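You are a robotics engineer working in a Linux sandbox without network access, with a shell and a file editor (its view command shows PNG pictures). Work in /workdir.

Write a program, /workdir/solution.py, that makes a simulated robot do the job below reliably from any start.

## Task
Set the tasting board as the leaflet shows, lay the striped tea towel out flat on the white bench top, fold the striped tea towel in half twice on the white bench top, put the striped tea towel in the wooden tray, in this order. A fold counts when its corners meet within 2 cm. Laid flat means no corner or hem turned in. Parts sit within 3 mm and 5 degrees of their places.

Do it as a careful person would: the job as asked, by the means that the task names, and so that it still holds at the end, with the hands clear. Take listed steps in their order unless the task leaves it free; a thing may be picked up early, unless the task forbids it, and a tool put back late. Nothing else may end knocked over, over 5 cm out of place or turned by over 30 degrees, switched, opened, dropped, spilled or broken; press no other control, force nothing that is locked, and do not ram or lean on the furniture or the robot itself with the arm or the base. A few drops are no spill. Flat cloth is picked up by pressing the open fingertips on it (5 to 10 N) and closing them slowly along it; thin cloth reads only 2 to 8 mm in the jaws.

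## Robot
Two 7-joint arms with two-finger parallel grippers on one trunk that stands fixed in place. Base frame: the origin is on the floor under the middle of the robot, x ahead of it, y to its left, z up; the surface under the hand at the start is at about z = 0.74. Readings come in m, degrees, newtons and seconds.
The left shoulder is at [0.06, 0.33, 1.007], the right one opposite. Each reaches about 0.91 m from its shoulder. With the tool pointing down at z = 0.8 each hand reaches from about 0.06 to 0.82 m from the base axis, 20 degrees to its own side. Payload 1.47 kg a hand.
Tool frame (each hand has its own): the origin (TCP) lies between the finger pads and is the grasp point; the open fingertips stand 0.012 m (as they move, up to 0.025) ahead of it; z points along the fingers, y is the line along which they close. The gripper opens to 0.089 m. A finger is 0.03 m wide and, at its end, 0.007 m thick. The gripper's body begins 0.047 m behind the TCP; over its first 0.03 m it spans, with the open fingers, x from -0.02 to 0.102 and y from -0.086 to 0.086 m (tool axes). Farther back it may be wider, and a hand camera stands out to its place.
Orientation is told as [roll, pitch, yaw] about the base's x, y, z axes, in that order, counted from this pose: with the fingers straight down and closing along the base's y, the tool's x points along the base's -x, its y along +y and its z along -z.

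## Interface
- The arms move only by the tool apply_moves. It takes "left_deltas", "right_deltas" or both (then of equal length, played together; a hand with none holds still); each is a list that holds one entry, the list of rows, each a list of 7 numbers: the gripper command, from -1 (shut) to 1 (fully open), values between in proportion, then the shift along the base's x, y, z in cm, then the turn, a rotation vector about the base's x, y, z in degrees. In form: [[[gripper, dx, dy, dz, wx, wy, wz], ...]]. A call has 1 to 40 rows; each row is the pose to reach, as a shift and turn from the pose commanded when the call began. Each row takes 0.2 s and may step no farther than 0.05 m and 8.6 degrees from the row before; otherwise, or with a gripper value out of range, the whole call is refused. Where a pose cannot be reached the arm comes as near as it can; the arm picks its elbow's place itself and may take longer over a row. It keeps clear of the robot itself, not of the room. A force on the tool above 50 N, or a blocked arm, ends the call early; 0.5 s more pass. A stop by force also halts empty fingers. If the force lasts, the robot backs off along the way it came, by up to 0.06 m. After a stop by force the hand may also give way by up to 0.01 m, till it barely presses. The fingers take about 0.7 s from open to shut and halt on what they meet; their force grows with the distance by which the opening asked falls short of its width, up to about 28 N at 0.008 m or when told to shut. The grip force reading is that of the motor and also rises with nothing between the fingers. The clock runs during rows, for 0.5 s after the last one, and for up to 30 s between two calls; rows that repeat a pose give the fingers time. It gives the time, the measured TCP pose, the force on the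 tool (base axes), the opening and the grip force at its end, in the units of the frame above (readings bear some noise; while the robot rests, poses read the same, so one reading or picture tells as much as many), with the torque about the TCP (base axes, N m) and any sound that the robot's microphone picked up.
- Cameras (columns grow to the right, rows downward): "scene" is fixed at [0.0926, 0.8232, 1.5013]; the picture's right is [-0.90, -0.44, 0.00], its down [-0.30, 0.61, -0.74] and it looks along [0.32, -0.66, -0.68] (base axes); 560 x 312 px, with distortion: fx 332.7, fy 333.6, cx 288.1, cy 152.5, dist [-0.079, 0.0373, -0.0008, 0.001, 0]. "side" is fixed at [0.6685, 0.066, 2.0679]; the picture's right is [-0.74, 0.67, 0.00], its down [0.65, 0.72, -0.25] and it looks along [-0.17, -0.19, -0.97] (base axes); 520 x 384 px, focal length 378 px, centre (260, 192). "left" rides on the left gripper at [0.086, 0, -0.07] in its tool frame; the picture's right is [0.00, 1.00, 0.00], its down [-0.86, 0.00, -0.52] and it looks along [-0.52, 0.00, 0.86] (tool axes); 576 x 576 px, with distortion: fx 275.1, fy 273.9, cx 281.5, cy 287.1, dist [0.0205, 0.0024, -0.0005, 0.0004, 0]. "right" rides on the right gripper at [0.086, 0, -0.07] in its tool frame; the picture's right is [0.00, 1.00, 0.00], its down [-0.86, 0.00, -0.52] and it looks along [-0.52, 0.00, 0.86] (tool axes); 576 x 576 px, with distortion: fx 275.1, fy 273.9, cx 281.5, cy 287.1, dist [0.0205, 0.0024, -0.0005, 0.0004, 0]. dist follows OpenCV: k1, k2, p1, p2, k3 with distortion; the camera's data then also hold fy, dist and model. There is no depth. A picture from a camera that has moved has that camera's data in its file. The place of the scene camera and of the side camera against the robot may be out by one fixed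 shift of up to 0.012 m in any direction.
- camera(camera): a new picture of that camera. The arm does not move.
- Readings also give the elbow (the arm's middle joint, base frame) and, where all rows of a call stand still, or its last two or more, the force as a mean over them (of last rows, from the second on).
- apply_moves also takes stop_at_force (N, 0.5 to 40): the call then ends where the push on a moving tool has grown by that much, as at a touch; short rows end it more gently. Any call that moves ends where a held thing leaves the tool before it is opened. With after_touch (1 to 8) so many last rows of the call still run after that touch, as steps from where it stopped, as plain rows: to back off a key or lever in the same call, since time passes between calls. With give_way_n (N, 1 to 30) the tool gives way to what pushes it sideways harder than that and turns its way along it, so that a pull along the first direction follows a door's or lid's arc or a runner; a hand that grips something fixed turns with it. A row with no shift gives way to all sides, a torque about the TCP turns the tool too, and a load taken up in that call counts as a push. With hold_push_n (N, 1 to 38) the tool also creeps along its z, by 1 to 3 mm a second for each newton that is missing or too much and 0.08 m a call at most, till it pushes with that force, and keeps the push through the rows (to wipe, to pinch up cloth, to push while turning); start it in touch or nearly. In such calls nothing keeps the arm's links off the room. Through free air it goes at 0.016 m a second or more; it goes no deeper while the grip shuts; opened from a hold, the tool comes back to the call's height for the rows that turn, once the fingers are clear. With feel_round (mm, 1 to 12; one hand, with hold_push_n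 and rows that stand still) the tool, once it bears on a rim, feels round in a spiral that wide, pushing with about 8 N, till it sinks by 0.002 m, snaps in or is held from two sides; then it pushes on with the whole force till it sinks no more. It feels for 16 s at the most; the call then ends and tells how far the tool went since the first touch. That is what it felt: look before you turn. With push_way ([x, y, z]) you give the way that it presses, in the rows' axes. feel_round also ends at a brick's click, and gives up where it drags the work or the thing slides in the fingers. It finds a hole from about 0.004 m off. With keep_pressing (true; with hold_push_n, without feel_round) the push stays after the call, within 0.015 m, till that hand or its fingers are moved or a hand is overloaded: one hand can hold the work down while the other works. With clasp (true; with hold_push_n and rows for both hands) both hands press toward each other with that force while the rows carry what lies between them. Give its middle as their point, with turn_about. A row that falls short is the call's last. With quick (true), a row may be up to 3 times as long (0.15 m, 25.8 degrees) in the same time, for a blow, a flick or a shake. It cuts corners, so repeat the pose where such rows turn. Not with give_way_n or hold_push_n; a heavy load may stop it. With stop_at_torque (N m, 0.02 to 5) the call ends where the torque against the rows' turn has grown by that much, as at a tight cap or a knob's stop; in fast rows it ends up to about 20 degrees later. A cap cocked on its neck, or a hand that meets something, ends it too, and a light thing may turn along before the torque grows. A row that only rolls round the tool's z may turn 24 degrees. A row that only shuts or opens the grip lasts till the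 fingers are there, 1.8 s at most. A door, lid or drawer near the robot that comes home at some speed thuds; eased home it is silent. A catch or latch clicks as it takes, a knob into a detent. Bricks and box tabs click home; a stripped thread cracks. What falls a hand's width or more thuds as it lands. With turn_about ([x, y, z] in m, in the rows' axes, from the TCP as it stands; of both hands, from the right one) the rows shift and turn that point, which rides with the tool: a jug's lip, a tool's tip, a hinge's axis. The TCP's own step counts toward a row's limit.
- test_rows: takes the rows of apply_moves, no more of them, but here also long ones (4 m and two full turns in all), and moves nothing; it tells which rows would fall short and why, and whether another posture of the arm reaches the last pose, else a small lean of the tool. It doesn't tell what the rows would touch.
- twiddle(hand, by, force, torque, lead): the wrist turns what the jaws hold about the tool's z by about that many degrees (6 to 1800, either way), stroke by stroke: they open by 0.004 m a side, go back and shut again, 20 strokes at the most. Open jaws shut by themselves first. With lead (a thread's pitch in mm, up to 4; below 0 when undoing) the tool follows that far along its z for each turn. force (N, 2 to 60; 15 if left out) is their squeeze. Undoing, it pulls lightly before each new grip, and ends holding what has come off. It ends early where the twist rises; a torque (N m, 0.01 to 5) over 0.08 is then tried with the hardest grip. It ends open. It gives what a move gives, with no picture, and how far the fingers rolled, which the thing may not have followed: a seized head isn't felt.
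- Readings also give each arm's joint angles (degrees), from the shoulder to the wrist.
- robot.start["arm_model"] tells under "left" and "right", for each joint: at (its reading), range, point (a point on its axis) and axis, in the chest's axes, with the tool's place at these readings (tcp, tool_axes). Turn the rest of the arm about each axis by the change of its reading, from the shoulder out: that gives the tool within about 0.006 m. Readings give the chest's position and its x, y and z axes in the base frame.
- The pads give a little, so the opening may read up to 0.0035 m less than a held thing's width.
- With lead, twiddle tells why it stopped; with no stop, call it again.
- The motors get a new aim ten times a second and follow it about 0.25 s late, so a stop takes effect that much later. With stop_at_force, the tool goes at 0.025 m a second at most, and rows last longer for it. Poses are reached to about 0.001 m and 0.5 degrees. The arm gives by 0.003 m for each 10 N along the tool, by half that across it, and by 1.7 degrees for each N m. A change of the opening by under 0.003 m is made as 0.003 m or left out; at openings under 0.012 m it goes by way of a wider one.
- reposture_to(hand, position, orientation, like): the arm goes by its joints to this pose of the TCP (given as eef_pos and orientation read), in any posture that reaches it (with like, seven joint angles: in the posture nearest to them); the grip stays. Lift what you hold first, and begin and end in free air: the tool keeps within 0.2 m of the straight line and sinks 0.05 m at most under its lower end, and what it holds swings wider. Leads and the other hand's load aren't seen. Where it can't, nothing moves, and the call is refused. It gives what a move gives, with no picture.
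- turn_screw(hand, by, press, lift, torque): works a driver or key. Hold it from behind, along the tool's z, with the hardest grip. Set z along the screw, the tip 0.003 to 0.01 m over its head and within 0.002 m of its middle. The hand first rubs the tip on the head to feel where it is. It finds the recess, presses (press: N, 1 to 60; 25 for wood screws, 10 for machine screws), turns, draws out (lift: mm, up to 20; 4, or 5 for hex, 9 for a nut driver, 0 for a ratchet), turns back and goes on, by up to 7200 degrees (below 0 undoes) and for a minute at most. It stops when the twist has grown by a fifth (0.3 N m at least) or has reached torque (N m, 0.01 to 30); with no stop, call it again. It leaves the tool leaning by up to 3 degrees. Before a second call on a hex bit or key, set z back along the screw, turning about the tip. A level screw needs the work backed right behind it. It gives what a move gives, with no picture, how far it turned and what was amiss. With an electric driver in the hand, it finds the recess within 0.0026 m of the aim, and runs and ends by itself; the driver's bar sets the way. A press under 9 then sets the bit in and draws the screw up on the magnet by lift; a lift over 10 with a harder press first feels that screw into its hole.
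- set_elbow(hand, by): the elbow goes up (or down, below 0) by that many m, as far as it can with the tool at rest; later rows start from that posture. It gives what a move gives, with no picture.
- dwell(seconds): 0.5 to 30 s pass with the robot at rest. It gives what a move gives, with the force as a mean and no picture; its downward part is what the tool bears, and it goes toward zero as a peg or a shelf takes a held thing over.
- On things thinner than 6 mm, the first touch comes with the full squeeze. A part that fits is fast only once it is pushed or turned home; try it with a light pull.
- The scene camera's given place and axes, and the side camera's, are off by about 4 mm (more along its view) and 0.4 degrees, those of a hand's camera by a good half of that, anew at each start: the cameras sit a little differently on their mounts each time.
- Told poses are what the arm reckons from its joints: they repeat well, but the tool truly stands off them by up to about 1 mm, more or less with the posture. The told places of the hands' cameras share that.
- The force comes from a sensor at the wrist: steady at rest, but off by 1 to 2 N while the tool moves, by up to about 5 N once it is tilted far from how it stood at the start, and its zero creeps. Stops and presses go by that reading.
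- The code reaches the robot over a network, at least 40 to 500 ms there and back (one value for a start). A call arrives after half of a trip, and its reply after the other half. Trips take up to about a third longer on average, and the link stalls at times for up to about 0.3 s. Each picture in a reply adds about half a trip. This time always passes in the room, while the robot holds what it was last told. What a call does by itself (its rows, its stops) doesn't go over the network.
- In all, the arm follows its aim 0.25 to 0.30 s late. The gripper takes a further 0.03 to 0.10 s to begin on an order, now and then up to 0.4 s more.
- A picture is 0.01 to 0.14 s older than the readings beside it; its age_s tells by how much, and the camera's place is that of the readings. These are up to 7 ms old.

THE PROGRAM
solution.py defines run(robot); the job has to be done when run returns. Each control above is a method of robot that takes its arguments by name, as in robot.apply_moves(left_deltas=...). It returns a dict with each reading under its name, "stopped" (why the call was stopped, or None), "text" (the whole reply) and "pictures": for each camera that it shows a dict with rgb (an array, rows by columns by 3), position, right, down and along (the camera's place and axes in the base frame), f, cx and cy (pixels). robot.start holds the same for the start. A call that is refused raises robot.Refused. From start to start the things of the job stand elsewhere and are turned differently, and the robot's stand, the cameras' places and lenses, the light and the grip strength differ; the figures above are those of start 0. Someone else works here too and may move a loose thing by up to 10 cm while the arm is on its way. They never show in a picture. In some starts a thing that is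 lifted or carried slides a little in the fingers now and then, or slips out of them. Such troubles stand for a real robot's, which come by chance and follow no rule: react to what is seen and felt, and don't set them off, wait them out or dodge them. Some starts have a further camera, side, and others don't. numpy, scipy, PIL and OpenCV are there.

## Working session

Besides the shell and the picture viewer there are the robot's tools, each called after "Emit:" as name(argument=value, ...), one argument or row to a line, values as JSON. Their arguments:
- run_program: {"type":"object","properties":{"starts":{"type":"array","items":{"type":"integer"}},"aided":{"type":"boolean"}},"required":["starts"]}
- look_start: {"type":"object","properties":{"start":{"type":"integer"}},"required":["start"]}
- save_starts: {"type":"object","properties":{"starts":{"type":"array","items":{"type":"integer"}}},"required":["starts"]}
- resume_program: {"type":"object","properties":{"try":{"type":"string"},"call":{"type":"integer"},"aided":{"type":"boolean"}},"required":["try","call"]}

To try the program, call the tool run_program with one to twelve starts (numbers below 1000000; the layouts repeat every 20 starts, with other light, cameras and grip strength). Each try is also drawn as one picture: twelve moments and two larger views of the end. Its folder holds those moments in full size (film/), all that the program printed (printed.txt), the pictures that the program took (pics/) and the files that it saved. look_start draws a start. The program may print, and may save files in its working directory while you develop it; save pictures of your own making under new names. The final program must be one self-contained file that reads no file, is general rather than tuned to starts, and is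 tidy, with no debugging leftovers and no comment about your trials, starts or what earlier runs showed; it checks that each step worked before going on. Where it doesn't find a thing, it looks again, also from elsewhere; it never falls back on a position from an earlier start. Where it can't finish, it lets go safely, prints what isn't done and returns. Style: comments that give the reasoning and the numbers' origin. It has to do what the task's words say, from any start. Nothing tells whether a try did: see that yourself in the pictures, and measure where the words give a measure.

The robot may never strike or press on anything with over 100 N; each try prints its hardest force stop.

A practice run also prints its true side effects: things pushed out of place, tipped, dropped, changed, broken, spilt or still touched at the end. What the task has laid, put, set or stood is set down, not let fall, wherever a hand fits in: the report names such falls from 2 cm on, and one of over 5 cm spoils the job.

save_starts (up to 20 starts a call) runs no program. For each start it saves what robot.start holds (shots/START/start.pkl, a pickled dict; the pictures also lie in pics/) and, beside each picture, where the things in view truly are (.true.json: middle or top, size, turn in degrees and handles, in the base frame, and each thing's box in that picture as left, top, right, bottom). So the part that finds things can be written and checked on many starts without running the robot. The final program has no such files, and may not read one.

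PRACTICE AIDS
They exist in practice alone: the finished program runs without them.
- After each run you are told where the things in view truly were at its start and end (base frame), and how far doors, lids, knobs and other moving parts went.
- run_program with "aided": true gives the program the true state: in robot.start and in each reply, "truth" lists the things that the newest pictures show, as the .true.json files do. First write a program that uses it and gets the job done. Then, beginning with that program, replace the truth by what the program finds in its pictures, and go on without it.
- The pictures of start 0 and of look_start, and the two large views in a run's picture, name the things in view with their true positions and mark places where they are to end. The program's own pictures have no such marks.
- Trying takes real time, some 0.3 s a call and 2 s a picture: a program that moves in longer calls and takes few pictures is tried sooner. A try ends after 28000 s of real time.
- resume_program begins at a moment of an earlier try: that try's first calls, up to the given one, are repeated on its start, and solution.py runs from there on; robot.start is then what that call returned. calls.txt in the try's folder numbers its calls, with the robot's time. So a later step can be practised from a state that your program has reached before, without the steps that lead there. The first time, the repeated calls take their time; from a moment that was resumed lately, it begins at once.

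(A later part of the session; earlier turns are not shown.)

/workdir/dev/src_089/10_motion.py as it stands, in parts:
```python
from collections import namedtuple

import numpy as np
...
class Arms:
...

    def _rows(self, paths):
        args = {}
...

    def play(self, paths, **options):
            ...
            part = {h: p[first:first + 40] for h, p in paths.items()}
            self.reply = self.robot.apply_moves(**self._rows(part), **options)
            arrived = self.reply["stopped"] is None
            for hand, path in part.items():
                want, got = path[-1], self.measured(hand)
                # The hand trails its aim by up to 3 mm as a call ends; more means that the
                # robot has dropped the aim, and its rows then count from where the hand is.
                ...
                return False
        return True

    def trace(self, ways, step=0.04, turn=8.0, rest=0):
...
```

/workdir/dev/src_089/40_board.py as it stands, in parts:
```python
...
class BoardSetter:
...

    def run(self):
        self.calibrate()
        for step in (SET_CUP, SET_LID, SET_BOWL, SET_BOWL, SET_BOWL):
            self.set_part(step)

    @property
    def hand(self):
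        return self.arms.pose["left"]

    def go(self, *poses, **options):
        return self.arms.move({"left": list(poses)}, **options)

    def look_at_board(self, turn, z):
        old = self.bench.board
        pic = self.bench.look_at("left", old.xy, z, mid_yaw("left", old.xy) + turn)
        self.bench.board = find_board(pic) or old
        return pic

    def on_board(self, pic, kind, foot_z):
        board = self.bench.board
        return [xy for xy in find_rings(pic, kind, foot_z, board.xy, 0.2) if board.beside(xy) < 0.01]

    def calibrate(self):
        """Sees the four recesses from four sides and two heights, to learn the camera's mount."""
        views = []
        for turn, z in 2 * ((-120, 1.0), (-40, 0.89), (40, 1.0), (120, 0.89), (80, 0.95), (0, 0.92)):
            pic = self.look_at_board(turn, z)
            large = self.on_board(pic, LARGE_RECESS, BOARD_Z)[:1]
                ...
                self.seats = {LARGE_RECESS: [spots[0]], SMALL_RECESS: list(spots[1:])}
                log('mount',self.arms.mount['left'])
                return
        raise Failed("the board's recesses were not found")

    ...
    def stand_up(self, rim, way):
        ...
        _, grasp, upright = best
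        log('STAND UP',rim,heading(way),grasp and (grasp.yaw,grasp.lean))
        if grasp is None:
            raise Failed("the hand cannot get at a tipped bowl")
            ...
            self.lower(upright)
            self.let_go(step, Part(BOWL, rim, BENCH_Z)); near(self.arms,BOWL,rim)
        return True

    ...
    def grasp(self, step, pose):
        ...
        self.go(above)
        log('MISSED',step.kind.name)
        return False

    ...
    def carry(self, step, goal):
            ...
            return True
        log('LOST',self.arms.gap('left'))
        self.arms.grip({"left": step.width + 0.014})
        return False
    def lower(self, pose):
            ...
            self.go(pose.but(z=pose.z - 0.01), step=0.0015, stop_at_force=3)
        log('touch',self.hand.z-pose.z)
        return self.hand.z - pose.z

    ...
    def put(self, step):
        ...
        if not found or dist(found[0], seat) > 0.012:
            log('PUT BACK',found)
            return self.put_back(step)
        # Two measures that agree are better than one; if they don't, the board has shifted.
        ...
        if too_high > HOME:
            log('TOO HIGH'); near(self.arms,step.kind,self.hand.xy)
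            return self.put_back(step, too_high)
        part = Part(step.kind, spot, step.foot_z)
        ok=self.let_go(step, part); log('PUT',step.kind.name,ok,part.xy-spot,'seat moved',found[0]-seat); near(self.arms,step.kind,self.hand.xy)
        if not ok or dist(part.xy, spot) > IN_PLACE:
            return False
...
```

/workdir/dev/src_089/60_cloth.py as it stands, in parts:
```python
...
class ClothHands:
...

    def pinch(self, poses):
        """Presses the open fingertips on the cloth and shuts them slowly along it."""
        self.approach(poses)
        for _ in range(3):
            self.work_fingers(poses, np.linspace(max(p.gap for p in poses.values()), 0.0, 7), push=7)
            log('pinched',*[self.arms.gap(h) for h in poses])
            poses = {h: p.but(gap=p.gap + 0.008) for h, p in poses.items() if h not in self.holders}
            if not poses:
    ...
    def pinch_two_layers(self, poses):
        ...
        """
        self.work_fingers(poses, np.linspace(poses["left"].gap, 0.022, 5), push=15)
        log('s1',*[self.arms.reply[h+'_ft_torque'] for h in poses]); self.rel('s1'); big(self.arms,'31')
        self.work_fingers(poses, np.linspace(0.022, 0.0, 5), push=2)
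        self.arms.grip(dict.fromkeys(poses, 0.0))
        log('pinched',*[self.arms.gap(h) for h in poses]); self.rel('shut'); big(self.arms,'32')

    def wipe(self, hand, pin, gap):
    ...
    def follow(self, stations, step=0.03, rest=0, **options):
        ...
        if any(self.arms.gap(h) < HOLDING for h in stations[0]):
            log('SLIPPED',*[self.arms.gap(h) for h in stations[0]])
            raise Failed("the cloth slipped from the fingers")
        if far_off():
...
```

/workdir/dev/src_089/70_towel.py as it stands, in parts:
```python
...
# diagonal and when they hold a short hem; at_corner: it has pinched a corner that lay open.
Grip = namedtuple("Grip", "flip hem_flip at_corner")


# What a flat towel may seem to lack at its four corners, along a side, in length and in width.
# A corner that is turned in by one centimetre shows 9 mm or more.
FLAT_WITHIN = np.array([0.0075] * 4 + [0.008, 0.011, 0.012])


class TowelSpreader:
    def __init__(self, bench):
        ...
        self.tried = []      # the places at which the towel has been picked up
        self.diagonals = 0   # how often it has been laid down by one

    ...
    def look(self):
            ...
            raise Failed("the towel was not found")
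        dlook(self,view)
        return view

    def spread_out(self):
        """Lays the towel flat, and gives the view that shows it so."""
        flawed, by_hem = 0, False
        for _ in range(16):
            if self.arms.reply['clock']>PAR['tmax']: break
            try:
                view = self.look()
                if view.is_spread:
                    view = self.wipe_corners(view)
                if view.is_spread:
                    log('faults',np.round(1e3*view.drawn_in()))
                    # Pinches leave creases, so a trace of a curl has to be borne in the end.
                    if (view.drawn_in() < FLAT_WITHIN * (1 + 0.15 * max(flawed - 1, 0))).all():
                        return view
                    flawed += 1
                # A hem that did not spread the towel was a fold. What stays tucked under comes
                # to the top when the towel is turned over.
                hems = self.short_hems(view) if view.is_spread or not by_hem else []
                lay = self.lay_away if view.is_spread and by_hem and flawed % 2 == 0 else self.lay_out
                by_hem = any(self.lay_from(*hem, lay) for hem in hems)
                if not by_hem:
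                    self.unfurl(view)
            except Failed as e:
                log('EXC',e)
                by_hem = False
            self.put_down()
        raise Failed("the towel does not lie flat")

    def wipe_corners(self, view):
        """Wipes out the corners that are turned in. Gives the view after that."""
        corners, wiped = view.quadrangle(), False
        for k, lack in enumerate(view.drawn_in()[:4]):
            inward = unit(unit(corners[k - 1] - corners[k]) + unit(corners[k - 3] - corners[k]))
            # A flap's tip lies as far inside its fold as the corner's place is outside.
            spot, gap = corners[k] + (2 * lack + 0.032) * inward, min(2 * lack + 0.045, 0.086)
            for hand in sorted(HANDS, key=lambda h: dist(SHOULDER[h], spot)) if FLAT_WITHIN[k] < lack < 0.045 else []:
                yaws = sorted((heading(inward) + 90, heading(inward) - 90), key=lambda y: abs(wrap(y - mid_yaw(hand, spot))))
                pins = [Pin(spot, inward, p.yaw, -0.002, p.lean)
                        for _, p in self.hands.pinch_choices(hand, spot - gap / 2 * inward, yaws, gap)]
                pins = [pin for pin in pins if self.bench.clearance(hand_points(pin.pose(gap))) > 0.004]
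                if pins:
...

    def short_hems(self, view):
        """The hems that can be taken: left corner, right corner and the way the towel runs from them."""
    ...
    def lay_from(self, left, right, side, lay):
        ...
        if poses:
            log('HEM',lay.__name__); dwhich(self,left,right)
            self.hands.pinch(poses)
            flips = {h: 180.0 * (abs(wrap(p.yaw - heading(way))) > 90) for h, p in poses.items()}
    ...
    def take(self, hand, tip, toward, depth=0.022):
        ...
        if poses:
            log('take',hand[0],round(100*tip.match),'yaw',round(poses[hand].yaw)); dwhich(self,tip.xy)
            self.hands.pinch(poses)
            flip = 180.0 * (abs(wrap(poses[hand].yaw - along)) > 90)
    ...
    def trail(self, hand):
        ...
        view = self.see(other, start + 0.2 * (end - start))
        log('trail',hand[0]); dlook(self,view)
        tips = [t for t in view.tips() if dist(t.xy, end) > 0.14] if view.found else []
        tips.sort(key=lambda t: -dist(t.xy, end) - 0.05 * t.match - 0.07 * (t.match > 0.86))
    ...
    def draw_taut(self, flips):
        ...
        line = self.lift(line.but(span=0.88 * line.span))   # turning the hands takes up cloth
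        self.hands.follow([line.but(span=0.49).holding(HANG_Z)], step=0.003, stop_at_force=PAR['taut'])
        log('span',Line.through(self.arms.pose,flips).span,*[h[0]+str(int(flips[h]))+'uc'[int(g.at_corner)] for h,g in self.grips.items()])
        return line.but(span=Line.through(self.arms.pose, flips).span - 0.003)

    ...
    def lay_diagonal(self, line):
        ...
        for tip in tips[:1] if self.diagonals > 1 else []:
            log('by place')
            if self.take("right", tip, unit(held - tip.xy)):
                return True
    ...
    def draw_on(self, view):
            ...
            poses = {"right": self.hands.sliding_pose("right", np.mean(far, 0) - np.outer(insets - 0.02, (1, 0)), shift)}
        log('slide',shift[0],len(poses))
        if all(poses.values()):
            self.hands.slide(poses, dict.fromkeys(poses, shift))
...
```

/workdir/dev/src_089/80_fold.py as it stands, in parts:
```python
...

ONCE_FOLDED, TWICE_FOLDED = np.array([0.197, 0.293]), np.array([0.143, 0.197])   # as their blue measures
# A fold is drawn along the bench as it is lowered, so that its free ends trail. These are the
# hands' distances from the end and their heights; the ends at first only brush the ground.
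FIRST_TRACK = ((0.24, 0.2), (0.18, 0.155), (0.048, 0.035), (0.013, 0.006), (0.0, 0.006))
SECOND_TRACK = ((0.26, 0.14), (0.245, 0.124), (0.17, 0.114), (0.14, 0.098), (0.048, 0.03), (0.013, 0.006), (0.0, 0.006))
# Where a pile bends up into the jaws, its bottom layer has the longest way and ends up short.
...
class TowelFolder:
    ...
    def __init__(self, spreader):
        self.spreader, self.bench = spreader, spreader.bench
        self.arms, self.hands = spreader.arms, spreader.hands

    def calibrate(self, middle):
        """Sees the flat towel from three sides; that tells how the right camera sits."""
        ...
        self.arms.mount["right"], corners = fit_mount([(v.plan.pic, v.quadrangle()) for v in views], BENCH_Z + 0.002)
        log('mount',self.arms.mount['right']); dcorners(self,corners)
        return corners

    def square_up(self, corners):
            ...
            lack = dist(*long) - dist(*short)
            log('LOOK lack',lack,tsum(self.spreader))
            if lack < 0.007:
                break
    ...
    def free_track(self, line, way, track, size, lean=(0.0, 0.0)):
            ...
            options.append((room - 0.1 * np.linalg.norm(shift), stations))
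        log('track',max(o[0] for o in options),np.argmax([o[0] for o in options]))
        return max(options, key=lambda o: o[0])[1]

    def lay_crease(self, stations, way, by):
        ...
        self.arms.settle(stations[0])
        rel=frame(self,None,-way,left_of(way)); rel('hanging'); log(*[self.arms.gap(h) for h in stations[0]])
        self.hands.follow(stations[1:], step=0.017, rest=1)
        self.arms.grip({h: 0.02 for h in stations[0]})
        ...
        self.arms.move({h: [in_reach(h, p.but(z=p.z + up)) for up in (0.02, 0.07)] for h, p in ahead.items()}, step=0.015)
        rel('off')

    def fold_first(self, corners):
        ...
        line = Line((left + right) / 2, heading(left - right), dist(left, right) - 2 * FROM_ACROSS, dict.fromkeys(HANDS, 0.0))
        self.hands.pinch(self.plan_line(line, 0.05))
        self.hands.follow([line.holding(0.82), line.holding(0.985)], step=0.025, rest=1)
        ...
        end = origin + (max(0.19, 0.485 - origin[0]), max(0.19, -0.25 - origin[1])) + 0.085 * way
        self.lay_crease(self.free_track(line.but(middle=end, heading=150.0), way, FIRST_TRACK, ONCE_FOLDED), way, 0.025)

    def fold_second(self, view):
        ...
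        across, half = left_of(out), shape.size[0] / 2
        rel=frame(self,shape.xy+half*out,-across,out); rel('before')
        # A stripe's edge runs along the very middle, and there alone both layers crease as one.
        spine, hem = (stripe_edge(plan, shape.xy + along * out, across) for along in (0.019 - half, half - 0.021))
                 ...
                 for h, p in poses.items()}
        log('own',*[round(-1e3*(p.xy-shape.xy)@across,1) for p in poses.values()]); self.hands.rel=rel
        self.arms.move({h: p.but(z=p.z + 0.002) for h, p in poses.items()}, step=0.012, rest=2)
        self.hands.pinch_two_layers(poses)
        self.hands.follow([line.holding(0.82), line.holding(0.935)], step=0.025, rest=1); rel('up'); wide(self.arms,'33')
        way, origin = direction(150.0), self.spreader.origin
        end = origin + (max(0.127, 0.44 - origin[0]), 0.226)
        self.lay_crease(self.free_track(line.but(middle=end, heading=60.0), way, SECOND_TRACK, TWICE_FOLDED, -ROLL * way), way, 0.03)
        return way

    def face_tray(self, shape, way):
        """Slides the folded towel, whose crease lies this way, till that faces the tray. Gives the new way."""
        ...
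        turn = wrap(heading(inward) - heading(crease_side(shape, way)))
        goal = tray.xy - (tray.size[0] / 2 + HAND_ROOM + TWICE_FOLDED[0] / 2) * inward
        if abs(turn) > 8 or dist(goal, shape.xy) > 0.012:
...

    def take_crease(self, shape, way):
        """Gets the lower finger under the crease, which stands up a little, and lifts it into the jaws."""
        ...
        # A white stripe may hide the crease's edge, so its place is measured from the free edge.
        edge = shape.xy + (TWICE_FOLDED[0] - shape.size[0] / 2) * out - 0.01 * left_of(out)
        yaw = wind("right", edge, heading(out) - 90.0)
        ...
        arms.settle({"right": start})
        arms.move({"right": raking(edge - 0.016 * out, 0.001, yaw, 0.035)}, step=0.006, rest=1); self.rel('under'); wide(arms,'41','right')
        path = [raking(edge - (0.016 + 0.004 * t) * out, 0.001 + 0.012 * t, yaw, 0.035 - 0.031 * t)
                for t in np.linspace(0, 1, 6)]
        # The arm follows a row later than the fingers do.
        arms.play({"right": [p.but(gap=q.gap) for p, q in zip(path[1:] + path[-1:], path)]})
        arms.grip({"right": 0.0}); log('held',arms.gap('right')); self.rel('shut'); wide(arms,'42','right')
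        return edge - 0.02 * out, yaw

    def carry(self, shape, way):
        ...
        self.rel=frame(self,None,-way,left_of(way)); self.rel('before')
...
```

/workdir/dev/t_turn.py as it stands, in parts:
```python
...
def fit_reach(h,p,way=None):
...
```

```bash
cd /workdir; for s in 12 13 15 19 16 1 14 17 18; do echo "== $s"; grep -hE "^(RES|LOOK (before|hanging|off|up|under|shut|over)|own|faults|pinched|held)" runs/086_start$s/log.txt | tail -22 | cut -c1-110 | grep -vE "^pinched|s1"; done
```

```text
== 12
faults [1. 2. 2. 6. 3. 4. 6.]
LOOK hanging (-9,147,19) (-6,-143,20) (21,-145,20) (-5,141,21)
LOOK off (-4,149,1) (-2,-147,1) (3,-147,6) (2,145,1)
RES f1 pairs 7 7 all 296 fit [195. 289.] box [199. 295.]
LOOK before (152,-6,1) (-143,-5,1) (-144,0,6) (149,1,1)
own 4.5 4.1
LOOK shut (135,-2,1) (-127,-6,1) (-129,-1,5) (130,2,1)
LOOK up (5,-2,31) (3,-6,33) (-7,1,38) (5,1,42)
LOOK hanging (4,3,12) (2,5,14) (-10,-4,17) (4,-4,28)
LOOK off (7,3,4) (1,4,3) (-4,-3,1) (-4,-4,5)
RES f2 pairs 13 9 all 13 fit [146. 196.] box [152. 200.]
RES sw pairs 12 10 all 13 fit [144. 195.] box [152. 201.]
LOOK before (6,3,4) (1,4,3) (-4,-4,1) (-4,-4,5)
LOOK under (7,3,4) (1,4,3) (-4,-4,1) (-4,-4,6)
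held 0.0116
LOOK shut (6,3,4) (1,4,3) (-4,-4,1) (-4,-4,6)
LOOK over (8,3,5) (3,4,3) (-2,-4,1) (-9,-4,6)
LOOK off (8,3,10) (5,5,8) (0,-3,6) (-14,-4,9)
RES tray pairs 23 10 all 23 fit [149. 196.] box [152. 201.]
== 13
faults [1. 2. 5. 6. 4. 4. 6.]
LOOK hanging (-1,148,27) (-12,-144,20) (9,-147,23) (4,143,28)
LOOK off (-3,150,3) (1,-146,2) (0,-148,3) (1,144,9)
RES f1 pairs 10 2 all 298 fit [196. 290.] box [200. 299.]
LOOK before (153,-2,3) (-143,-1,2) (-145,-2,3) (147,2,9)
own 0.4 1.5
LOOK shut (133,1,4) (-128,-3,2) (-130,-4,3) (127,5,9)
LOOK up (6,0,32) (-6,-4,35) (-16,2,42) (8,-1,40)
LOOK hanging (7,0,11) (-3,3,13) (-15,-2,19) (11,-1,23)
LOOK off (7,0,7) (2,3,1) (-6,-2,2) (-3,-2,8)
RES f2 pairs 11 9 all 14 fit [150. 195.] box [153. 199.]
RES sw pairs 10 9 all 13 fit [150. 194.] box [153. 200.]
LOOK before (7,1,7) (2,3,1) (-5,-2,2) (-3,-2,8)
LOOK under (6,0,7) (2,3,1) (-6,-2,2) (-3,-2,8)
held 0.0031
LOOK shut (7,1,8) (2,3,1) (-4,-3,2) (-4,-1,8)
LOOK over (7,0,8) (4,2,2) (-2,-3,2) (-11,1,7)
LOOK off (6,0,13) (4,2,8) (3,-3,7) (-13,1,12)
RES tray pairs 19 5 all 19 fit [147. 195.] box [152. 205.]
== 15
faults [7. 3. 1. 3. 3. 3. 3.]
LOOK hanging (-2,-147,22) (-2,147,19) (2,148,22) (1,-147,21)
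LOOK off (-4,-147,2) (0,148,1) (1,148,2) (3,-148,1)
RES f1 pairs 8 1 all 296 fit [195. 289.] box [200. 296.]
LOOK before (-151,-8,2) (144,-3,1) (144,-2,2) (-152,-1,1)
own -3.1 -2.6
LOOK shut (-135,-12,2) (131,-3,1) (130,-2,2) (-137,-5,1)
LOOK up (-16,-18,35) (-2,-1,36) (-2,1,39) (-17,-18,37)
LOOK hanging (-6,6,12) (7,-5,14) (9,-4,23) (-9,4,12)
LOOK off (1,7,3) (3,-6,1) (-2,-8,3) (-2,7,1)
RES f2 pairs 4 5 all 16 fit [141. 198.] box [144. 209.]
RES sw pairs 5 6 all 16 fit [139. 201.] box [144. 209.]
LOOK before (2,7,3) (3,-6,1) (-2,-8,3) (-2,6,1)
LOOK under (2,7,3) (3,-6,1) (-2,-8,3) (-2,6,1)
held 0.0036
LOOK shut (2,7,3) (3,-6,1) (-2,-8,3) (-2,6,1)
LOOK over (2,7,3) (2,-6,1) (-3,-7,3) (-2,6,1)
LOOK off (2,6,8) (1,-4,7) (-3,-6,9) (0,5,6)
RES tray pairs 3 5 all 13 fit [140. 202.] box [144. 208.]
== 19
faults [2. 2. 3. 1. 3. 1. 6.]
LOOK hanging (11,-145,20) (7,145,20) (-15,145,20) (-4,-144,18)
LOOK off (2,-147,2) (3,146,3) (-5,147,1) (0,-147,1)
RES f1 pairs 3 8 all 295 fit [197. 293.] box [201. 298.]
LOOK before (-149,-1,2) (144,0,3) (145,-7,1) (-150,-4,1)
own -3.9 -2.6
LOOK shut (-133,-9,2) (127,-1,3) (129,-8,1) (-134,-12,1)
LOOK up (-16,-13,38) (21,-9,37) (2,-11,35) (-8,-15,33)
LOOK hanging (-16,0,17) (23,-5,25) (1,2,16) (-8,3,14)
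LOOK off (-6,0,2) (1,-6,8) (4,2,3) (1,4,2)
RES f2 pairs 8 10 all 12 fit [141. 199.] box [145. 202.]
RES sw pairs 8 11 all 12 fit [139. 198.] box [143. 205.]
LOOK before (-6,0,2) (0,-6,9) (4,2,3) (1,4,2)
LOOK under (-7,-1,2) (2,-6,9) (4,2,3) (2,4,2)
held 0.0036
LOOK shut (-7,-1,2) (2,-6,9) (4,2,3) (2,4,2)
LOOK over (-5,0,2) (0,-5,8) (3,3,4) (3,4,2)
LOOK off (-4,-1,6) (0,-3,13) (2,2,9) (2,3,7)
RES tray pairs 7 7 all 9 fit [140. 200.] box [143. 204.]
== 16
faults [2. 1. 1. 4. 5. 2. 4.]
LOOK hanging (10,-149,21) (13,145,26) (-10,148,25) (-13,-144,19)
LOOK off (2,-148,2) (1,147,5) (-2,149,1) (-1,-148,1)
RES f1 pairs 3 5 all 297 fit [194. 293.] box [198. 296.]
LOOK before (-148,2,2) (148,-1,5) (149,-4,1) (-147,-1,1)
own -2.5 -2
LOOK shut (-123,9,2) (121,5,5) (126,4,1) (-123,7,1)
LOOK up (-21,13,51) (18,2,41) (-12,2,36) (-11,6,44)
LOOK hanging (-14,-7,30) (24,1,31) (-5,4,19) (-5,1,23)
LOOK off (-11,-7,3) (2,2,7) (9,3,1) (0,1,1)
RES f2 pairs 14 9 all 23 fit [142. 194.] box [146. 205.]
RES sw pairs 15 7 all 23 fit [139. 194.] box [143. 200.]
LOOK before (-11,-8,3) (3,2,6) (8,4,1) (1,1,1)
LOOK under (-11,-8,3) (2,2,6) (8,4,1) (1,1,1)
held 0.0036
LOOK shut (-10,-8,3) (-3,4,8) (9,4,1) (3,1,1)
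LOOK over (-8,-9,4) (-6,6,9) (10,3,1) (4,1,1)
LOOK off (-2,-8,9) (-10,4,13) (8,3,8) (5,2,7)
RES tray pairs 12 19 all 19 fit [148. 190.] box [154. 198.]
== 1
faults [1. 2. 2. 5. 3. 2. 6.]
LOOK hanging (-9,147,20) (-11,-145,20) (19,-146,19) (1,145,19)
LOOK off (-4,148,1) (-3,-149,1) (4,-147,1) (3,147,2)
RES f1 pairs 6 7 all 297 fit [194. 290.] box [198. 295.]
LOOK before (150,-4,1) (-147,-4,1) (-145,2,1) (149,2,2)
own 2.4 3.3
LOOK shut (132,1,2) (-127,-1,1) (-112,13,1) (130,6,2)
LOOK up (9,-5,34) (7,-5,35) (-7,11,48) (9,-3,38)
LOOK hanging (6,6,14) (5,6,15) (-13,-11,26) (2,-1,25)
LOOK off (7,5,5) (3,5,3) (-11,-9,2) (0,0,5)
RES f2 pairs 9 20 all 23 fit [145. 198.] box [150. 206.]
RES sw pairs 8 18 all 21 fit [144. 196.] box [147. 201.]
LOOK before (7,5,5) (3,5,3) (-9,-9,2) (1,0,5)
LOOK under (6,5,5) (3,5,3) (-9,-10,2) (1,-1,5)
held 0.0076
LOOK shut (8,4,6) (4,4,4) (-8,-11,2) (-3,3,7)
LOOK over (9,3,7) (5,3,4) (-7,-11,3) (-6,6,7)
LOOK off (6,1,12) (5,1,10) (-5,-11,7) (-6,11,11)
RES tray pairs 16 16 all 22 fit [150. 191.] box [154. 197.]
== 14
faults [2. 4. 1. 3. 4. 0. 3.]
LOOK hanging (5,-149,18) (4,142,22) (0,149,21) (-8,-141,19)
LOOK off (3,-149,2) (1,143,3) (-2,151,1) (-2,-145,1)
RES f1 pairs 6 8 all 300 fit [196. 294.] box [200. 298.]
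LOOK before (-151,2,2) (141,1,3) (148,-2,1) (-147,-3,1)
own -2.9 -1.8
LOOK shut (-134,-4,2) (122,11,3) (131,9,1) (-130,-8,1)
LOOK up (-17,-6,40) (26,9,51) (14,7,37) (-8,-13,36)
LOOK hanging (-17,5,13) (17,-10,30) (9,-5,13) (-8,10,13)
LOOK off (-4,8,1) (-4,-11,4) (7,-9,1) (1,12,1)
RES f2 pairs 6 11 all 23 fit [166. 196.] box [167. 213.]
RES sw pairs 6 11 all 23 fit [164. 199.] box [167. 216.]
LOOK before (-4,7,1) (-2,-11,4) (8,-8,1) (-1,12,1)
LOOK under (-5,7,1) (-3,-11,4) (7,-8,1) (-1,12,1)
held 0.0003
LOOK shut (-5,7,1) (-2,-11,4) (8,-8,1) (-1,12,1)
== 17
faults [2. 1. 1. 5. 3. 5. 7.]
LOOK hanging (-4,-153,20) (14,144,22) (2,147,21) (-12,-139,30)
LOOK off (3,-155,1) (6,143,2) (4,147,1) (-13,-134,1)
RES f1 pairs 27 4 all 302 fit [194. 293.] box [198. 298.]
LOOK before (-153,2,1) (145,3,2) (149,2,1) (-132,-15,1)
own -4.8 -3.3
LOOK shut (-120,16,1) (117,6,2) (132,3,1) (-103,-2,1)
LOOK up (-18,3,48) (7,-2,43) (2,-5,24) (-4,-2,56)
LOOK hanging (-22,-6,27) (15,-2,33) (9,7,6) (-1,1,36)
LOOK off (-13,-11,2) (2,-1,14) (24,8,4) (-13,3,13)
RES f2 pairs 18 26 all 43 fit [150. 198.] box [159. 206.]
RES sw pairs 18 27 all 44 fit [148. 196.] box [156. 203.]
LOOK before (-13,-13,4) (2,-1,14) (24,11,4) (-12,3,13)
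LOOK under (-12,-13,3) (2,0,14) (23,13,4) (-13,2,13)
held 0.004
LOOK shut (-10,-14,3) (2,-1,14) (23,12,3) (-13,2,12)
LOOK over (-9,-14,4) (1,0,12) (22,11,2) (-13,4,11)
LOOK off (-5,-13,9) (-1,0,21) (18,10,12) (-12,2,18)
RES tray pairs 19 23 all 33 fit [146. 199.] box [157. 209.]
== 18
faults [5. 4. 2. 2. 3. 2. 7.]
LOOK hanging (-6,-143,21) (-17,138,25) (-1,147,21) (24,-142,21)
LOOK off (3,-140,1) (-22,122,1) (8,156,1) (11,-138,9)
RES f1 pairs 11 45 all 296 fit [196. 293.] box [200. 298.]
LOOK before (-152,-6,1) (111,-29,1) (144,1,1) (-150,1,9)
own -3.2 -4
LOOK shut (-129,-8,1) (95,-29,1) (126,2,1) (-124,-1,9)
LOOK up (-9,-3,37) (-9,-8,46) (17,5,43) (-30,2,54)
LOOK hanging (-2,1,15) (-1,7,26) (26,-8,26) (-23,0,29)
LOOK off (11,0,1) (9,0,3) (6,-7,18) (-26,7,1)
RES f2 pairs 37 17 all 39 fit [140. 194.] box [142. 201.]
RES sw pairs 37 17 all 37 fit [139. 195.] box [141. 204.]
LOOK before (11,2,1) (9,1,3) (5,-8,17) (-26,6,1)
LOOK under (12,2,1) (10,1,3) (6,-7,17) (-26,5,1)
held 0.0023
LOOK shut (11,2,1) (10,1,3) (6,-7,17) (-26,5,1)
LOOK over (11,1,1) (9,1,3) (5,-7,17) (-26,6,1)
LOOK off (6,5,7) (6,4,9) (-1,-3,17) (-10,-5,6)
RES tray pairs 19 13 all 19 fit [141. 199.] box [144. 205.]
```

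```bash
cd /workdir; python3 - <<'P'
import re
def edit(path, pairs):
    s=open(path).read()
    for a,b in pairs:
        assert s.count(a)==1,(path,a,s.count(a))
        s=s.replace(a,b)
    open(path,'w').write(s)

edit('src/10_motion.py',[
('from collections import namedtuple\n','''"""Sets the tasting board, lays the tea towel out, folds it twice and puts it in the tray.

Everything is found with the two hand cameras. Each step is looked at or felt afterwards, and is
done again if it has not worked. Lengths are in metres, angles in degrees, forces in newtons.
"""
from collections import namedtuple
'''),
('''    def _rows(self, paths):''','''    def wrench(self, hand):
        """The force on the hand, and the torque about the middle between its fingertips."""
        force, tips = self.force(hand), fingertip(self.gap(hand)) * self.pose[hand].axes[:, 2]
        return np.array([force, self.reply[hand + "_ft_torque"] - np.cross(tips, force)])

    def _rows(self, paths):'''),
('''            self.reply = self.robot.apply_moves(**self._rows(part), **options)
''','''            try:
                self.reply = self.robot.apply_moves(**self._rows(part), **options)
            except self.robot.Refused as refusal:
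                raise Failed(f"the robot refused a move ({refusal})") from refusal
'''),
])

edit('src/40_board.py',[
('''            self.set_part(step)

    @property''','''            try:
                self.set_part(step)
            finally:
                if self.hand.gap == 0.0:   # china is never let go in the air
                    self.put_back(step)

    @property'''),
("                log('mount',self.arms.mount['left'])\n",""),
("        log('STAND UP',rim,heading(way),grasp and (grasp.yaw,grasp.lean))\n",""),
("; near(self.arms,BOWL,rim)",""),
("        log('MISSED',step.kind.name)\n",""),
("        log('LOST',self.arms.gap('left'))\n",""),
("        log('touch',self.hand.z-pose.z)\n",""),
("            log('PUT BACK',found)\n",""),
("            log('TOO HIGH'); near(self.arms,step.kind,self.hand.xy)\n",""),
("""        ok=self.let_go(step, part); log('PUT',step.kind.name,ok,part.xy-spot,'seat moved',found[0]-seat); near(self.arms,step.kind,self.hand.xy)
        if not ok or dist""","""        if not self.let_go(step, part) or dist"""),
])

edit('src/60_cloth.py',[
('''    def pinch(self, poses):
        """Presses the open fingertips on the cloth and shuts them slowly along it."""
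        self.approach(poses)
''','''    def press_evenly(self, hands, push):
        """Presses the open fingertips on the cloth, and rolls each hand till both bear alike.

        A hand gets to its pose within half a degree, and that leaves one finger with all the push.
        """
        arms = self.arms
        free = {h: arms.wrench(h) for h in hands}
        arms.play({h: [arms.pose[h]] * 8 for h in hands}, hold_push_n=push)
        for _ in range(3):
            ahead = {h: direction(arms.pose[h].yaw) for h in hands}
            twist = {h: (arms.wrench(h) - free[h])[1, :2] @ ahead[h] for h in hands}
            if all(abs(t) < 0.006 * push for t in twist.values()):   # the push is within 6 mm of the middle
                break
            # Arm and pads together give by some 3 degrees for each N m.
            arms.play({h: [arms.pose[h].but(lean=arms.pose[h].lean + 3.0 * twist[h] * left_of(ahead[h]))] * 4
                       for h in hands}, hold_push_n=push)

    def pinch(self, poses, evenly=False):
        """Presses the open fingertips on the cloth and shuts them slowly along it."""
        self.approach(poses)
        if evenly:
            self.press_evenly(poses, 7)
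'''),
("            log('pinched',*[self.arms.gap(h) for h in poses])\n            poses","            poses"),
('''        self.work_fingers(poses, np.linspace(poses["left"].gap, 0.022, 5), push=15)
        log('s1',*[self.arms.reply[h+'_ft_torque'] for h in poses]); self.rel('s1'); big(self.arms,'31')
        self.work_fingers(poses, np.linspace(0.022, 0.0, 5), push=2)
''','''        self.press_evenly(poses, 15)
        self.work_fingers(poses, np.linspace(poses["left"].gap, 0.03, 4), push=15)
        self.work_fingers(poses, np.linspace(0.03, 0.0, 6), push=3)
'''),
("        log('pinched',*[self.arms.gap(h) for h in poses]); self.rel('shut'); big(self.arms,'32')\n",""),
("            log('SLIPPED',*[self.arms.gap(h) for h in stations[0]])\n",""),
])

s=open('src/70_towel.py').read()
a=s.index('    def spread_out(self):'); b=s.index('    def short_hems(self, view):')
s=s[:a]+'''    def spread_out(self):
        """Lays the towel flat, and gives the view that shows it so."""
        flawed, by_hem = 0, False
        for _ in range(16):
            try:
                # Pinches leave creases, so a trace of a curl has to be borne in the end.
                view, flat = self.smooth(self.look(), 1 + 0.15 * max(flawed - 1, 0))
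                if flat:
                    return view
                flawed += view.is_spread
                # A hem that did not spread the towel was a fold. What stays tucked under comes
                # to the top when the towel is turned over.
                hems = self.short_hems(view) if view.is_spread or not by_hem else []
                lay = self.lay_away if view.is_spread and by_hem and flawed % 2 == 0 else self.lay_out
                by_hem = any(self.lay_from(*hem, lay) for hem in hems)
                if not by_hem:
                    self.unfurl(view)
            except Failed as mishap:
                print(f"Laying out again: {mishap}.")
                by_hem = False
            self.put_down()
        raise Failed("the towel does not lie flat")

    def smooth(self, view, leniency):
        """Wipes out the corners of a spread towel. Gives the last view, and whether it is flat then."""
        for wipes_left in (2, 1, 0):
            if not view.is_spread:
                break
            corners, faults = view.quadrangle(), view.drawn_in()
            flat, lacks = (faults < leniency * FLAT_WITHIN).all(), faults[:4]
            if flat:
                lacks = np.array([self.lack_from_above(corner) for corner in corners])
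                flat = lacks.max() < leniency * CURL_WITHIN
            if not (wipes_left and self.wipe_corners(corners, lacks)):
                return view, flat
            view = self.look()
        return view, False

    def lack_from_above(self, corner):
        """How far the cloth falls short of a corner's place.

        Seen from over the towel's middle, a corner that curls up still seems to fill it.
        """
        view = self.see("right", corner - (0.05, 0.0), 1.08)
        return view.gap_to([corner])[0] if view.found else np.inf

    def wipe_corners(self, corners, lacks):
        """Wipes out the corners that fall short by these lengths. True if it has wiped any."""
        wiped = False
        for k, lack in enumerate(lacks):
            inward = unit(unit(corners[k - 1] - corners[k]) + unit(corners[k - 3] - corners[k]))
            if FLAT_WITHIN[k] < lack < 0.045:
                # A flap's tip lies as far inside its fold as the corner's place is outside.
                wiped |= self.wipe_from(corners[k] + (2 * lack + 0.032) * inward, inward, min(2 * lack + 0.045, 0.086))
        return wiped

    def wipe_from(self, spot, inward, gap):
        """Wipes this far outward from a spot, with the nearer hand that can. False if neither can."""
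        for hand in sorted(HANDS, key=lambda h: dist(SHOULDER[h], spot)):
            yaws = sorted((heading(inward) + 90, heading(inward) - 90), key=lambda y: abs(wrap(y - mid_yaw(hand, spot))))
            for _, pose in self.hands.pinch_choices(hand, spot - gap / 2 * inward, yaws, gap):
                pin = Pin(spot, inward, pose.yaw, -0.002, pose.lean)
                if self.bench.clearance(hand_points(pin.pose(gap))) > 0.004:
                    self.hands.park(OTHER[hand])
                    self.hands.wipe(hand, pin, gap)
                    return True
        return False

'''+s[b:]
open('src/70_towel.py','w').write(s)
edit('src/70_towel.py',[
('''Grip = namedtuple("Grip", "flip hem_flip at_corner")

''','''Grip = namedtuple("Grip", "flip hem_flip at_corner")
'''),
("[0.008, 0.011, 0.012])\n","[0.008, 0.011, 0.012])\nCURL_WITHIN = 0.013   # a corner that lacks less, seen from straight above, is only lifted at its tip\n"),
("        dlook(self,view)\n        return view","        return view"),
("            log('HEM',lay.__name__); dwhich(self,left,right)\n",""),
("            log('take',hand[0],round(100*tip.match),'yaw',round(poses[hand].yaw)); dwhich(self,tip.xy)\n",""),
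("        log('trail',hand[0]); dlook(self,view)\n",""),
("stop_at_force=PAR['taut'])\n        log('span',Line.through(self.arms.pose,flips).span,*[h[0]+str(int(flips[h]))+'uc'[int(g.at_corner)] for h,g in self.grips.items()])\n","stop_at_force=1.2)\n"),
("        dlook(self,view)\n        self.diagonals","        self.diagonals"),
("            log('by place')\n",""),
("        log('slide',shift[0],len(poses))\n",""),
])

edit('src/80_fold.py',[
("# A fold is drawn along the bench","""# Layers that lie askew or are of unequal length make the box round a fold larger: by half of
# their corners' distance across the crease, and by all of it along the crease. Blur adds 4 mm.
BOX_WITHIN = 0.0125
# A fold is drawn along the bench"""),
('''    def calibrate(self, middle):''','''    def run(self):
        """Lays out, folds and puts away. What has gone wrong is put right by beginning anew."""
        for attempt in range(5):
            self.slack = 0.0015 * attempt   # each new beginning creases the towel more
            view = self.spreader.spread_out()
            print("The towel lies flat.")
            try:
                self.fold_first(self.square_up(self.calibrate(view.centre)))
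                way = self.fold_second(self.check(self.spreader.look(), ONCE_FOLDED, "after the first fold"))
                return self.put_away(way)
            except Failed as mishap:
                print(f"Beginning anew: {mishap}.")
                self.spreader.put_down()
        raise Failed("the towel could not be folded and put away neatly")

    def check(self, view, size, when, nearer=1.0):
        """The view, if it shows the towel folded to this size; nearer: how much that enlarges it."""
        if not (view.found and view.whole):
            raise Failed(f"the towel is not in full view {when}")
        box = Block.round_outline(view.outline, BENCH_Z).size / nearer
        told = f"towel measures {1000 * box[0]:.0f} by {1000 * box[1]:.0f} mm {when}"
        if (np.abs(box - size) > BOX_WITHIN + self.slack).any() or view.area < 0.85 * np.prod(size):
            raise Failed(f"the {told}")
        print(f"The {told}.")
        return view

    def calibrate(self, middle):'''),
("        self.arms, self.hands = spreader.arms, spreader.hands\n","        self.arms, self.hands = spreader.arms, spreader.hands\n        self.slack = 0.0\n"),
("        log('mount',self.arms.mount['right']); dcorners(self,corners)\n",""),
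("            log('LOOK lack',lack,tsum(self.spreader))\n",""),
("        log('track',max(o[0] for o in options),np.argmax([o[0] for o in options]))\n",""),
("        rel=frame(self,None,-way,left_of(way)); rel('hanging'); log(*[self.arms.gap(h) for h in stations[0]])\n",""),
("        rel('off')\n",""),
("self.hands.pinch(self.plan_line(line, 0.05))","self.hands.pinch(self.plan_line(line, 0.05), evenly=True)"),
("        rel=frame(self,shape.xy+half*out,-across,out); rel('before')\n",""),
("        log('own',*[round(-1e3*(p.xy-shape.xy)@across,1) for p in poses.values()]); self.hands.rel=rel\n",""),
("; rel('up'); wide(self.arms,'33')",""),
('''    def face_tray(self, shape, way):''','''    def put_away(self, way):
        """Takes the twice folded towel, whose crease lies this way, into the tray."""
        bench, spreader = self.bench, self.spreader
        bench.find_tray(bench.look_at("right", bench.tray.xy, 1.08, 180))
        for deeper in (0.0, 0.004, 0.008):
            view = self.check(spreader.look(), TWICE_FOLDED, "after the second fold")
            way = self.face_tray(view.rectangle(), way)
            view = self.check(spreader.look(), TWICE_FOLDED, "beside the tray")
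            if self.carry(view.rectangle(), way, deeper):
                break
        else:
            raise Failed("the fingers did not get the folded towel")
        # On the tray's floor, the towel is 1.3 % nearer to the camera than on the bench.
        view = self.check(spreader.see("right", bench.tray.xy, 1.05), TWICE_FOLDED, "in the tray", 1.013)
        bench.find_tray(view.plan.pic)
        if bench.tray.beside(view.outline).max() > -TRAY_WALL / 2:
            raise Failed("the towel lies on the tray's wall")

    def face_tray(self, shape, way):'''),
("def take_crease(self, shape, way):","def take_crease(self, shape, way, deeper):"),
("""        arms.move({"right": raking(edge - 0.016 * out, 0.001, yaw, 0.035)}, step=0.006, rest=1); self.rel('under'); wide(arms,'41','right')
        path = [raking(edge - (0.016 + 0.004 * t) * out, 0.001 + 0.012 * t, yaw, 0.035 - 0.031 * t)
                for t in np.linspace(0, 1, 6)]
""","""        under = edge - (0.016 + deeper) * out
        arms.move({"right": raking(under, 0.001, yaw, 0.035)}, step=0.006, rest=1)
        path = [raking(under - 0.004 * t * out, 0.001 + 0.012 * t, yaw, 0.035 - 0.031 * t) for t in np.linspace(0, 1, 6)]
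"""),
("""; log('held',arms.gap('right')); self.rel('shut'); wide(arms,'42','right')
        return edge - 0.02 * out, yaw""","""
        return under - 0.004 * out, yaw"""),
('''    def carry(self, shape, way):
        """Draws the folded towel over the tray's wall by its crease. Hung from one hand, it would sag open."""
        self.rel=frame(self,None,-way,left_of(way)); self.rel('before')
        spot, yaw = self.take_crease(shape, way)
''','''    def carry(self, shape, way, deeper):
        """Draws the folded towel over the tray's wall by its crease; False if the jaws came up empty.

        Hung from one hand, it would sag open.
        """
        spot, yaw = self.take_crease(shape, way, deeper)
        if not self.hands.holders:
            self.hands.release(["right"], 0.02)
            return False
'''),
("; self.rel('over'); wide(self.arms,'43','right')",""),
("; log(self.arms.gap('right'))",""),
("; self.rel('off')","\n        return True"),
])
open('src/90_run.py','w').write('''

# ---------------------------------------------------------------------------- the job

def run(robot):
    bench = Bench(Arms(robot))
    left_to_do = "setting the board; laying out, folding and putting away the towel"
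    try:
        bench.survey()
        BoardSetter(bench).run()
        print("The board is set.")
        left_to_do = "laying out, folding and putting away the towel"
        TowelFolder(TowelSpreader(bench)).run()
        print("The folded towel lies in the tray.")
    except Exception as reason:   # whatever it was, the hands still have to get clear
        print(f"Not done: {left_to_do} ({reason}).")
    try:
        # Each step has set down what it held, so this frees cloth at most.
        shut = [hand for hand in HANDS if bench.arms.pose[hand].gap == 0.0]
        if shut:
            bench.arms.grip(dict.fromkeys(shut, 0.03))
        bench.rise(HANDS)
    except Failed as reason:
        print(f"The hands are not clear ({reason}).")
''')
P
cat > mk.sh <<'E'
#!/bin/bash
# mk.sh            -> the final program
# mk.sh FILES...   -> the same with development wrappers
cd /workdir
if [ $# = 0 ]; then cat src/[1-9]*.py > solution.py; else cat src/[1-9]*.py dev/dbg.py "$@" > solution.py; fi
python3 -m py_compile solution.py
E
./mk.sh; python3 -m pyflakes solution.py 2>&1 | head; grep -nE "log\(|dlook|PAR|\.rel|; " solution.py | grep -v '"""' | grep -v '#' | cut -c1-160
```

```text
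python3.13: No module named pyflakes
321:    Each view is a picture and where it puts the spots; the right mount makes the views agree.
497:    step = np.abs(np.log(plan.colour[3:] / plan.colour[:-3])).sum(2)
532:        return 3 * np.log(colour[..., 1] / np.sqrt(colour[..., 0] * colour[..., 2]))
533:    return np.log(colour.sum(-1))
1096:    match is near 1 where the stripes round it are those of a corner lying open; side and
1217:PARKED = {"left": Pose((0.33, 0.55), 1.02, 200), "right": Pose((0.36, -0.6), 1.02, 160)}
1224:    The heading points from the right hand to the left; flips: each hand's yaw against it.
1442:        if dist(pose.xy, PARKED[hand].xy) > 0.01:
1445:            self.bench.travel({hand: PARKED[hand]})
1447:            self.arms.repose(hand, PARKED_JOINTS)
1624:        self.hands.release([hand])
1720:        True once the right hand has the tip of the left one; else both hands have let go.
1749:        self.hands.release(HANDS, 0.03)
1758:        self.hands.release(HANDS)
1786:            self.hands.release([hand])
1998:            self.hands.release(["right"], 0.02)
2017:    left_to_do = "setting the board; laying out, folding and putting away the towel"
```

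```bash
cd /workdir; python3 - <<'P'
def edit(path, pairs):
    s=open(path).read()
    for a,b in pairs:
        assert s.count(a)==1,(path,a,s.count(a))
        s=s.replace(a,b)
    open(path,'w').write(s)
edit('src/80_fold.py',[
('''ONCE_FOLDED, TWICE_FOLDED = np.array([0.197, 0.293]), np.array([0.143, 0.197])   # as their blue measures
# Layers that lie askew or are of unequal length make the box round a fold larger: by half of
# their corners' distance across the crease, and by all of it along the crease. Blur adds 4 mm.
BOX_WITHIN = 0.0125
''','''# A fold's size across and along its crease, as its blue measures, and how much the box round it
# may differ from that. Corners that miss each other enlarge the box by half of their distance
# across the crease and by all of it along the crease; wavy edges and blur add 4 to 6 mm.
Fold = namedtuple("Fold", "size within")
ONCE_FOLDED = Fold(np.array([0.197, 0.293]), np.array([0.009, 0.013]))
TWICE_FOLDED = Fold(np.array([0.143, 0.197]), np.array([0.013, 0.014]))
'''),
('''    def check(self, view, size, when, nearer=1.0):
        """The view, if it shows the towel folded to this size; nearer: how much that enlarges it."""''',
'''    def check(self, view, fold, when):
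        """The view, if it shows the towel neatly folded so."""'''),
(".size / nearer",".size"),
("(np.abs(box - size) > BOX_WITHIN + self.slack).any() or view.area < 0.85 * np.prod(size)","(np.abs(box - fold.size) > fold.within + self.slack).any() or view.area < 0.85 * np.prod(fold.size)"),
("FIRST_TRACK, ONCE_FOLDED)","FIRST_TRACK, ONCE_FOLDED.size)"),
("SECOND_TRACK, TWICE_FOLDED, -ROLL","SECOND_TRACK, TWICE_FOLDED.size, -ROLL"),
("HAND_ROOM + TWICE_FOLDED[0]","HAND_ROOM + TWICE_FOLDED.size[0]"),
("(TWICE_FOLDED[0] - shape","(TWICE_FOLDED.size[0] - shape"),
('''        # On the tray's floor, the towel is 1.3 % nearer to the camera than on the bench.
        view = self.check(spreader.see("right", bench.tray.xy, 1.05), TWICE_FOLDED, "in the tray", 1.013)
        bench.find_tray(view.plan.pic)
''','''        pic = bench.look_at("right", bench.tray.xy, 1.08, 180)
        bench.find_tray(pic)
        view = self.check(TowelView(Plan(pic, TRAY_FLOOR_Z + 0.004, bench.tray.xy, 0.3)), TWICE_FOLDED, "in the tray")
'''),
])
P
cat > dev/w.py <<'E'
# development wrappers round the final program
_print=print
def print(*a): log('SAY',*a); _print(*a)
def _after(cls,name,fn):
    old=getattr(cls,name)
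    def new(self,*a,**k):
        r=old(self,*a,**k); fn(self,r,*a,**k); return r
    setattr(cls,name,new)
def _rel(self,name,way): frame(self,None,-way,left_of(way))(name)
_after(TowelSpreader,'look',lambda s,v:dlook(s,v))
_after(TowelSpreader,'lack_from_above',lambda s,r,c:log('LOOK above',round(1e3*r,1)))
_after(TowelView,'drawn_in',lambda s,r:log('faults',np.round(1e3*r)))
_after(TowelSpreader,'wipe_from',lambda s,r,*a:log('WIPE',r,*a))
_after(TowelFolder,'calibrate',lambda s,r,*a:(log('mount',s.arms.mount['right']),dcorners(s,r)))
_after(TowelFolder,'square_up',lambda s,r,*a:log('LOOK squared',tsum(s),'call',s.arms.robot.n))
_after(TowelFolder,'lay_crease',lambda s,r,st,way,by:_rel(s,'off',way))
_after(TowelFolder,'take_crease',lambda s,r,sh,way,d:(log('held',s.arms.gap('right')),_rel(s,'shut',way)))
_after(TowelFolder,'carry',lambda s,r,sh,way,d:_rel(s,'intray',way))
_after(ClothHands,'pinch_two_layers',lambda s,r,p:(log('LOOK two',*[s.arms.gap(h) for h in p]),_rel(s,'shut',direction(p['right'].yaw+90))))
_after(ClothHands,'pinch',lambda s,r,p,evenly=False:log('pinched',*[s.arms.gap(h) for h in p]))
_after(Arms,'wrench',lambda s,r,h:log('   wr',h[0],round(r[0,2],1),round(r[1,:2]@direction(s.pose[h].yaw),3)))
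_after(BoardSetter,'run',lambda s,r:(save_bench(s.bench),log('TOWEL call',s.arms.robot.n)))
_check=TowelFolder.check
def _chk(self,view,fold,when):
    if view.found: report(self,view,when)
    return _check(self,view,fold,when)
TowelFolder.check=_chk
_run=run
def run(robot): _run(Spy(robot))
E
cat > dev/r24.py <<'E'
def run(robot):
    S=Spy(robot); A=Arms(S); B=Bench(A); load_bench(B,BENCH_DATA); save_bench(B)
    try:
        W=TowelSpreader(B); F=TowelFolder(W)
        view=W.spread_out()
        F.fold_first(F.square_up(F.calibrate(view.centre)))
        F.slack=0.01
        F.put_away(F.fold_second(F.check(W.look(),ONCE_FOLDED,'f1')))
        log('LOOK REDO from tray',S.n)
        v=W.look(); W.smooth(v,1); W.short_hems(v); W.take_first(v); log('LOOK trail',W.trail(*W.grips))
    except Exception as e:
        import traceback; log(traceback.format_exc())
E
dev/bb.sh 086_start18; ./mk.sh dev/draw.py dev/w.py dev/_bench.py dev/r24.py; grep -nE "LOOK|FLAT|mount" runs/086_start18/log.txt | sed -n 1,14p | cut -c1-150; cat dev/d.sh
```

```text
16:mount [-0.001  -0.0022 -0.0004 -0.0005  0.006   0.0013]
110:LOOK 1 call 92 open 0.28 top 0.795 d[88 129 159 165 213 172] z[1 1 1 1] area 0.02913 
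124:LOOK 2 call 101 open 0.36 top 0.822 d[177 78 253 304 379 199] z[2 1 35 1] area 0.04619 
142:LOOK 3 call 114 open 0.49 top 0.798 d[225 182 341 345 385 200] z[20 1 11 1] area 0.05743 
162:LOOK 4 call 129 open 0.69 top 0.774 d[104 221 337 393 412 373] z[1 2 2 1] area 0.07465 
177:LOOK 5 call 139 open 0.35 top 0.816 d[150 226 298 231 448 89] z[57 1 4 1] area 0.03624 
195:LOOK 6 call 152 open 0.48 top 0.788 d[216 234 315 350 448 141] z[29 1 6 2] area 0.05388 
216:LOOK 7 call 168 open 0.83 top 0.763 d[261 293 325 265 387 418] z[5 -8 1 2] area 0.09248 
228:LOOK 8 call 178 open 0.99 top 0.762 d[274 293 387 393 494 470] z[5 22 1 2] area 0.1118 
230:FLAT 430.5 call 178
237:mount [-0.0007 -0.0007  0.0012 -0.0018  0.002   0.0016]
239:LOOK lack 0.01319 open 0.99 top 0.762 d[274 293 387 393 494 470] z[5 22 1 2]
250:LOOK 9 call 194 open 1.0 top 0.757 d[285 294 390 395 491 485] z[5 17 1 2] area 0.1134 
251:LOOK lack 0.00116 open 1.0 top 0.757 d[285 294 390 395 491 485] z[5 17 1 2]
#!/bin/bash
cd /workdir; R=$(ls -d runs/* | tail -1); date +%T; grep -vE "^  #|^TOWEL|^zero|^track|^LOOK [0-9]|^   corners|^RES f1" $R/log.txt | cut -c1-200
```

Emit:
resume_program(
  try="086_start18",
  call=177,
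  aided=true,
)

```text
start 18: the program ran to its end; ended at 757 s after 137 calls; force stops 0; side effects: none; picture: runs/090_start18/film.png
truly, at the start (base frame, m): tasting board middle [0.503, 0.227, 0.749], turned -136.0 degrees; brewing cup middle [0.421, 0.39, 0.768], turned -24.0 degrees; china lid middle [0.303, 0.38, 0.754], turned -175.0 degrees; tasting bowl middle [0.287, 0.04, 0.759], turned -82.0 degrees; tasting bowl middle [0.589, 0.411, 0.759], turned 178.0 degrees; tasting bowl middle [0.253, 0.223, 0.759], turned -89.0 degrees; striped tea towel middle [0.394, -0.056, 0.755], its own corners [[0.299, -0.063, 0.741], [0.381, -0.094, 0.741], [0.497, 0.015, 0.741], [0.384, 0.078, 0.741]], 28% lying open; white bench top top [0.546, -0.06, 0.74], turned -90.0 degrees; towel tray top [0.386, -0.42, 0.745], turned -90.0 degrees; wooden tray middle [0.386, -0.42, 0.752], turned -90.0 degrees; leaflet middle [0.754, 0.171, 0.873], turned -92.0 degrees
truly, at the end (base frame, m): tasting board middle [0.503, 0.226, 0.749], turned -136.0 degrees; brewing cup middle [0.553, 0.226, 0.779], turned -23.0 degrees; china lid middle [0.553, 0.225, 0.814], turned -176.0 degrees; tasting bowl middle [0.452, 0.226, 0.771], turned -60.0 degrees; tasting bowl middle [0.5, 0.176, 0.771], turned 112.0 degrees; tasting bowl middle [0.505, 0.276, 0.771], turned -180.0 degrees; striped tea towel middle [0.388, -0.409, 0.749], its own corners [[0.294, -0.34, 0.748], [0.295, -0.339, 0.75], [0.281, -0.354, 0.754], [0.295, -0.347, 0.746]], 27% lying open; white bench top top [0.546, -0.06, 0.74], turned -90.0 degrees; towel tray top [0.384, -0.427, 0.745], turned -88.0 degrees; wooden tray middle [0.384, -0.427, 0.752], turned -88.0 degrees
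The towel measures 200 by 298 mm f1.
The towel measures 158 by 199 mm after the second fold.
The towel measures 145 by 201 mm beside the tray.
The towel measures 148 by 204 mm in the tray.
```

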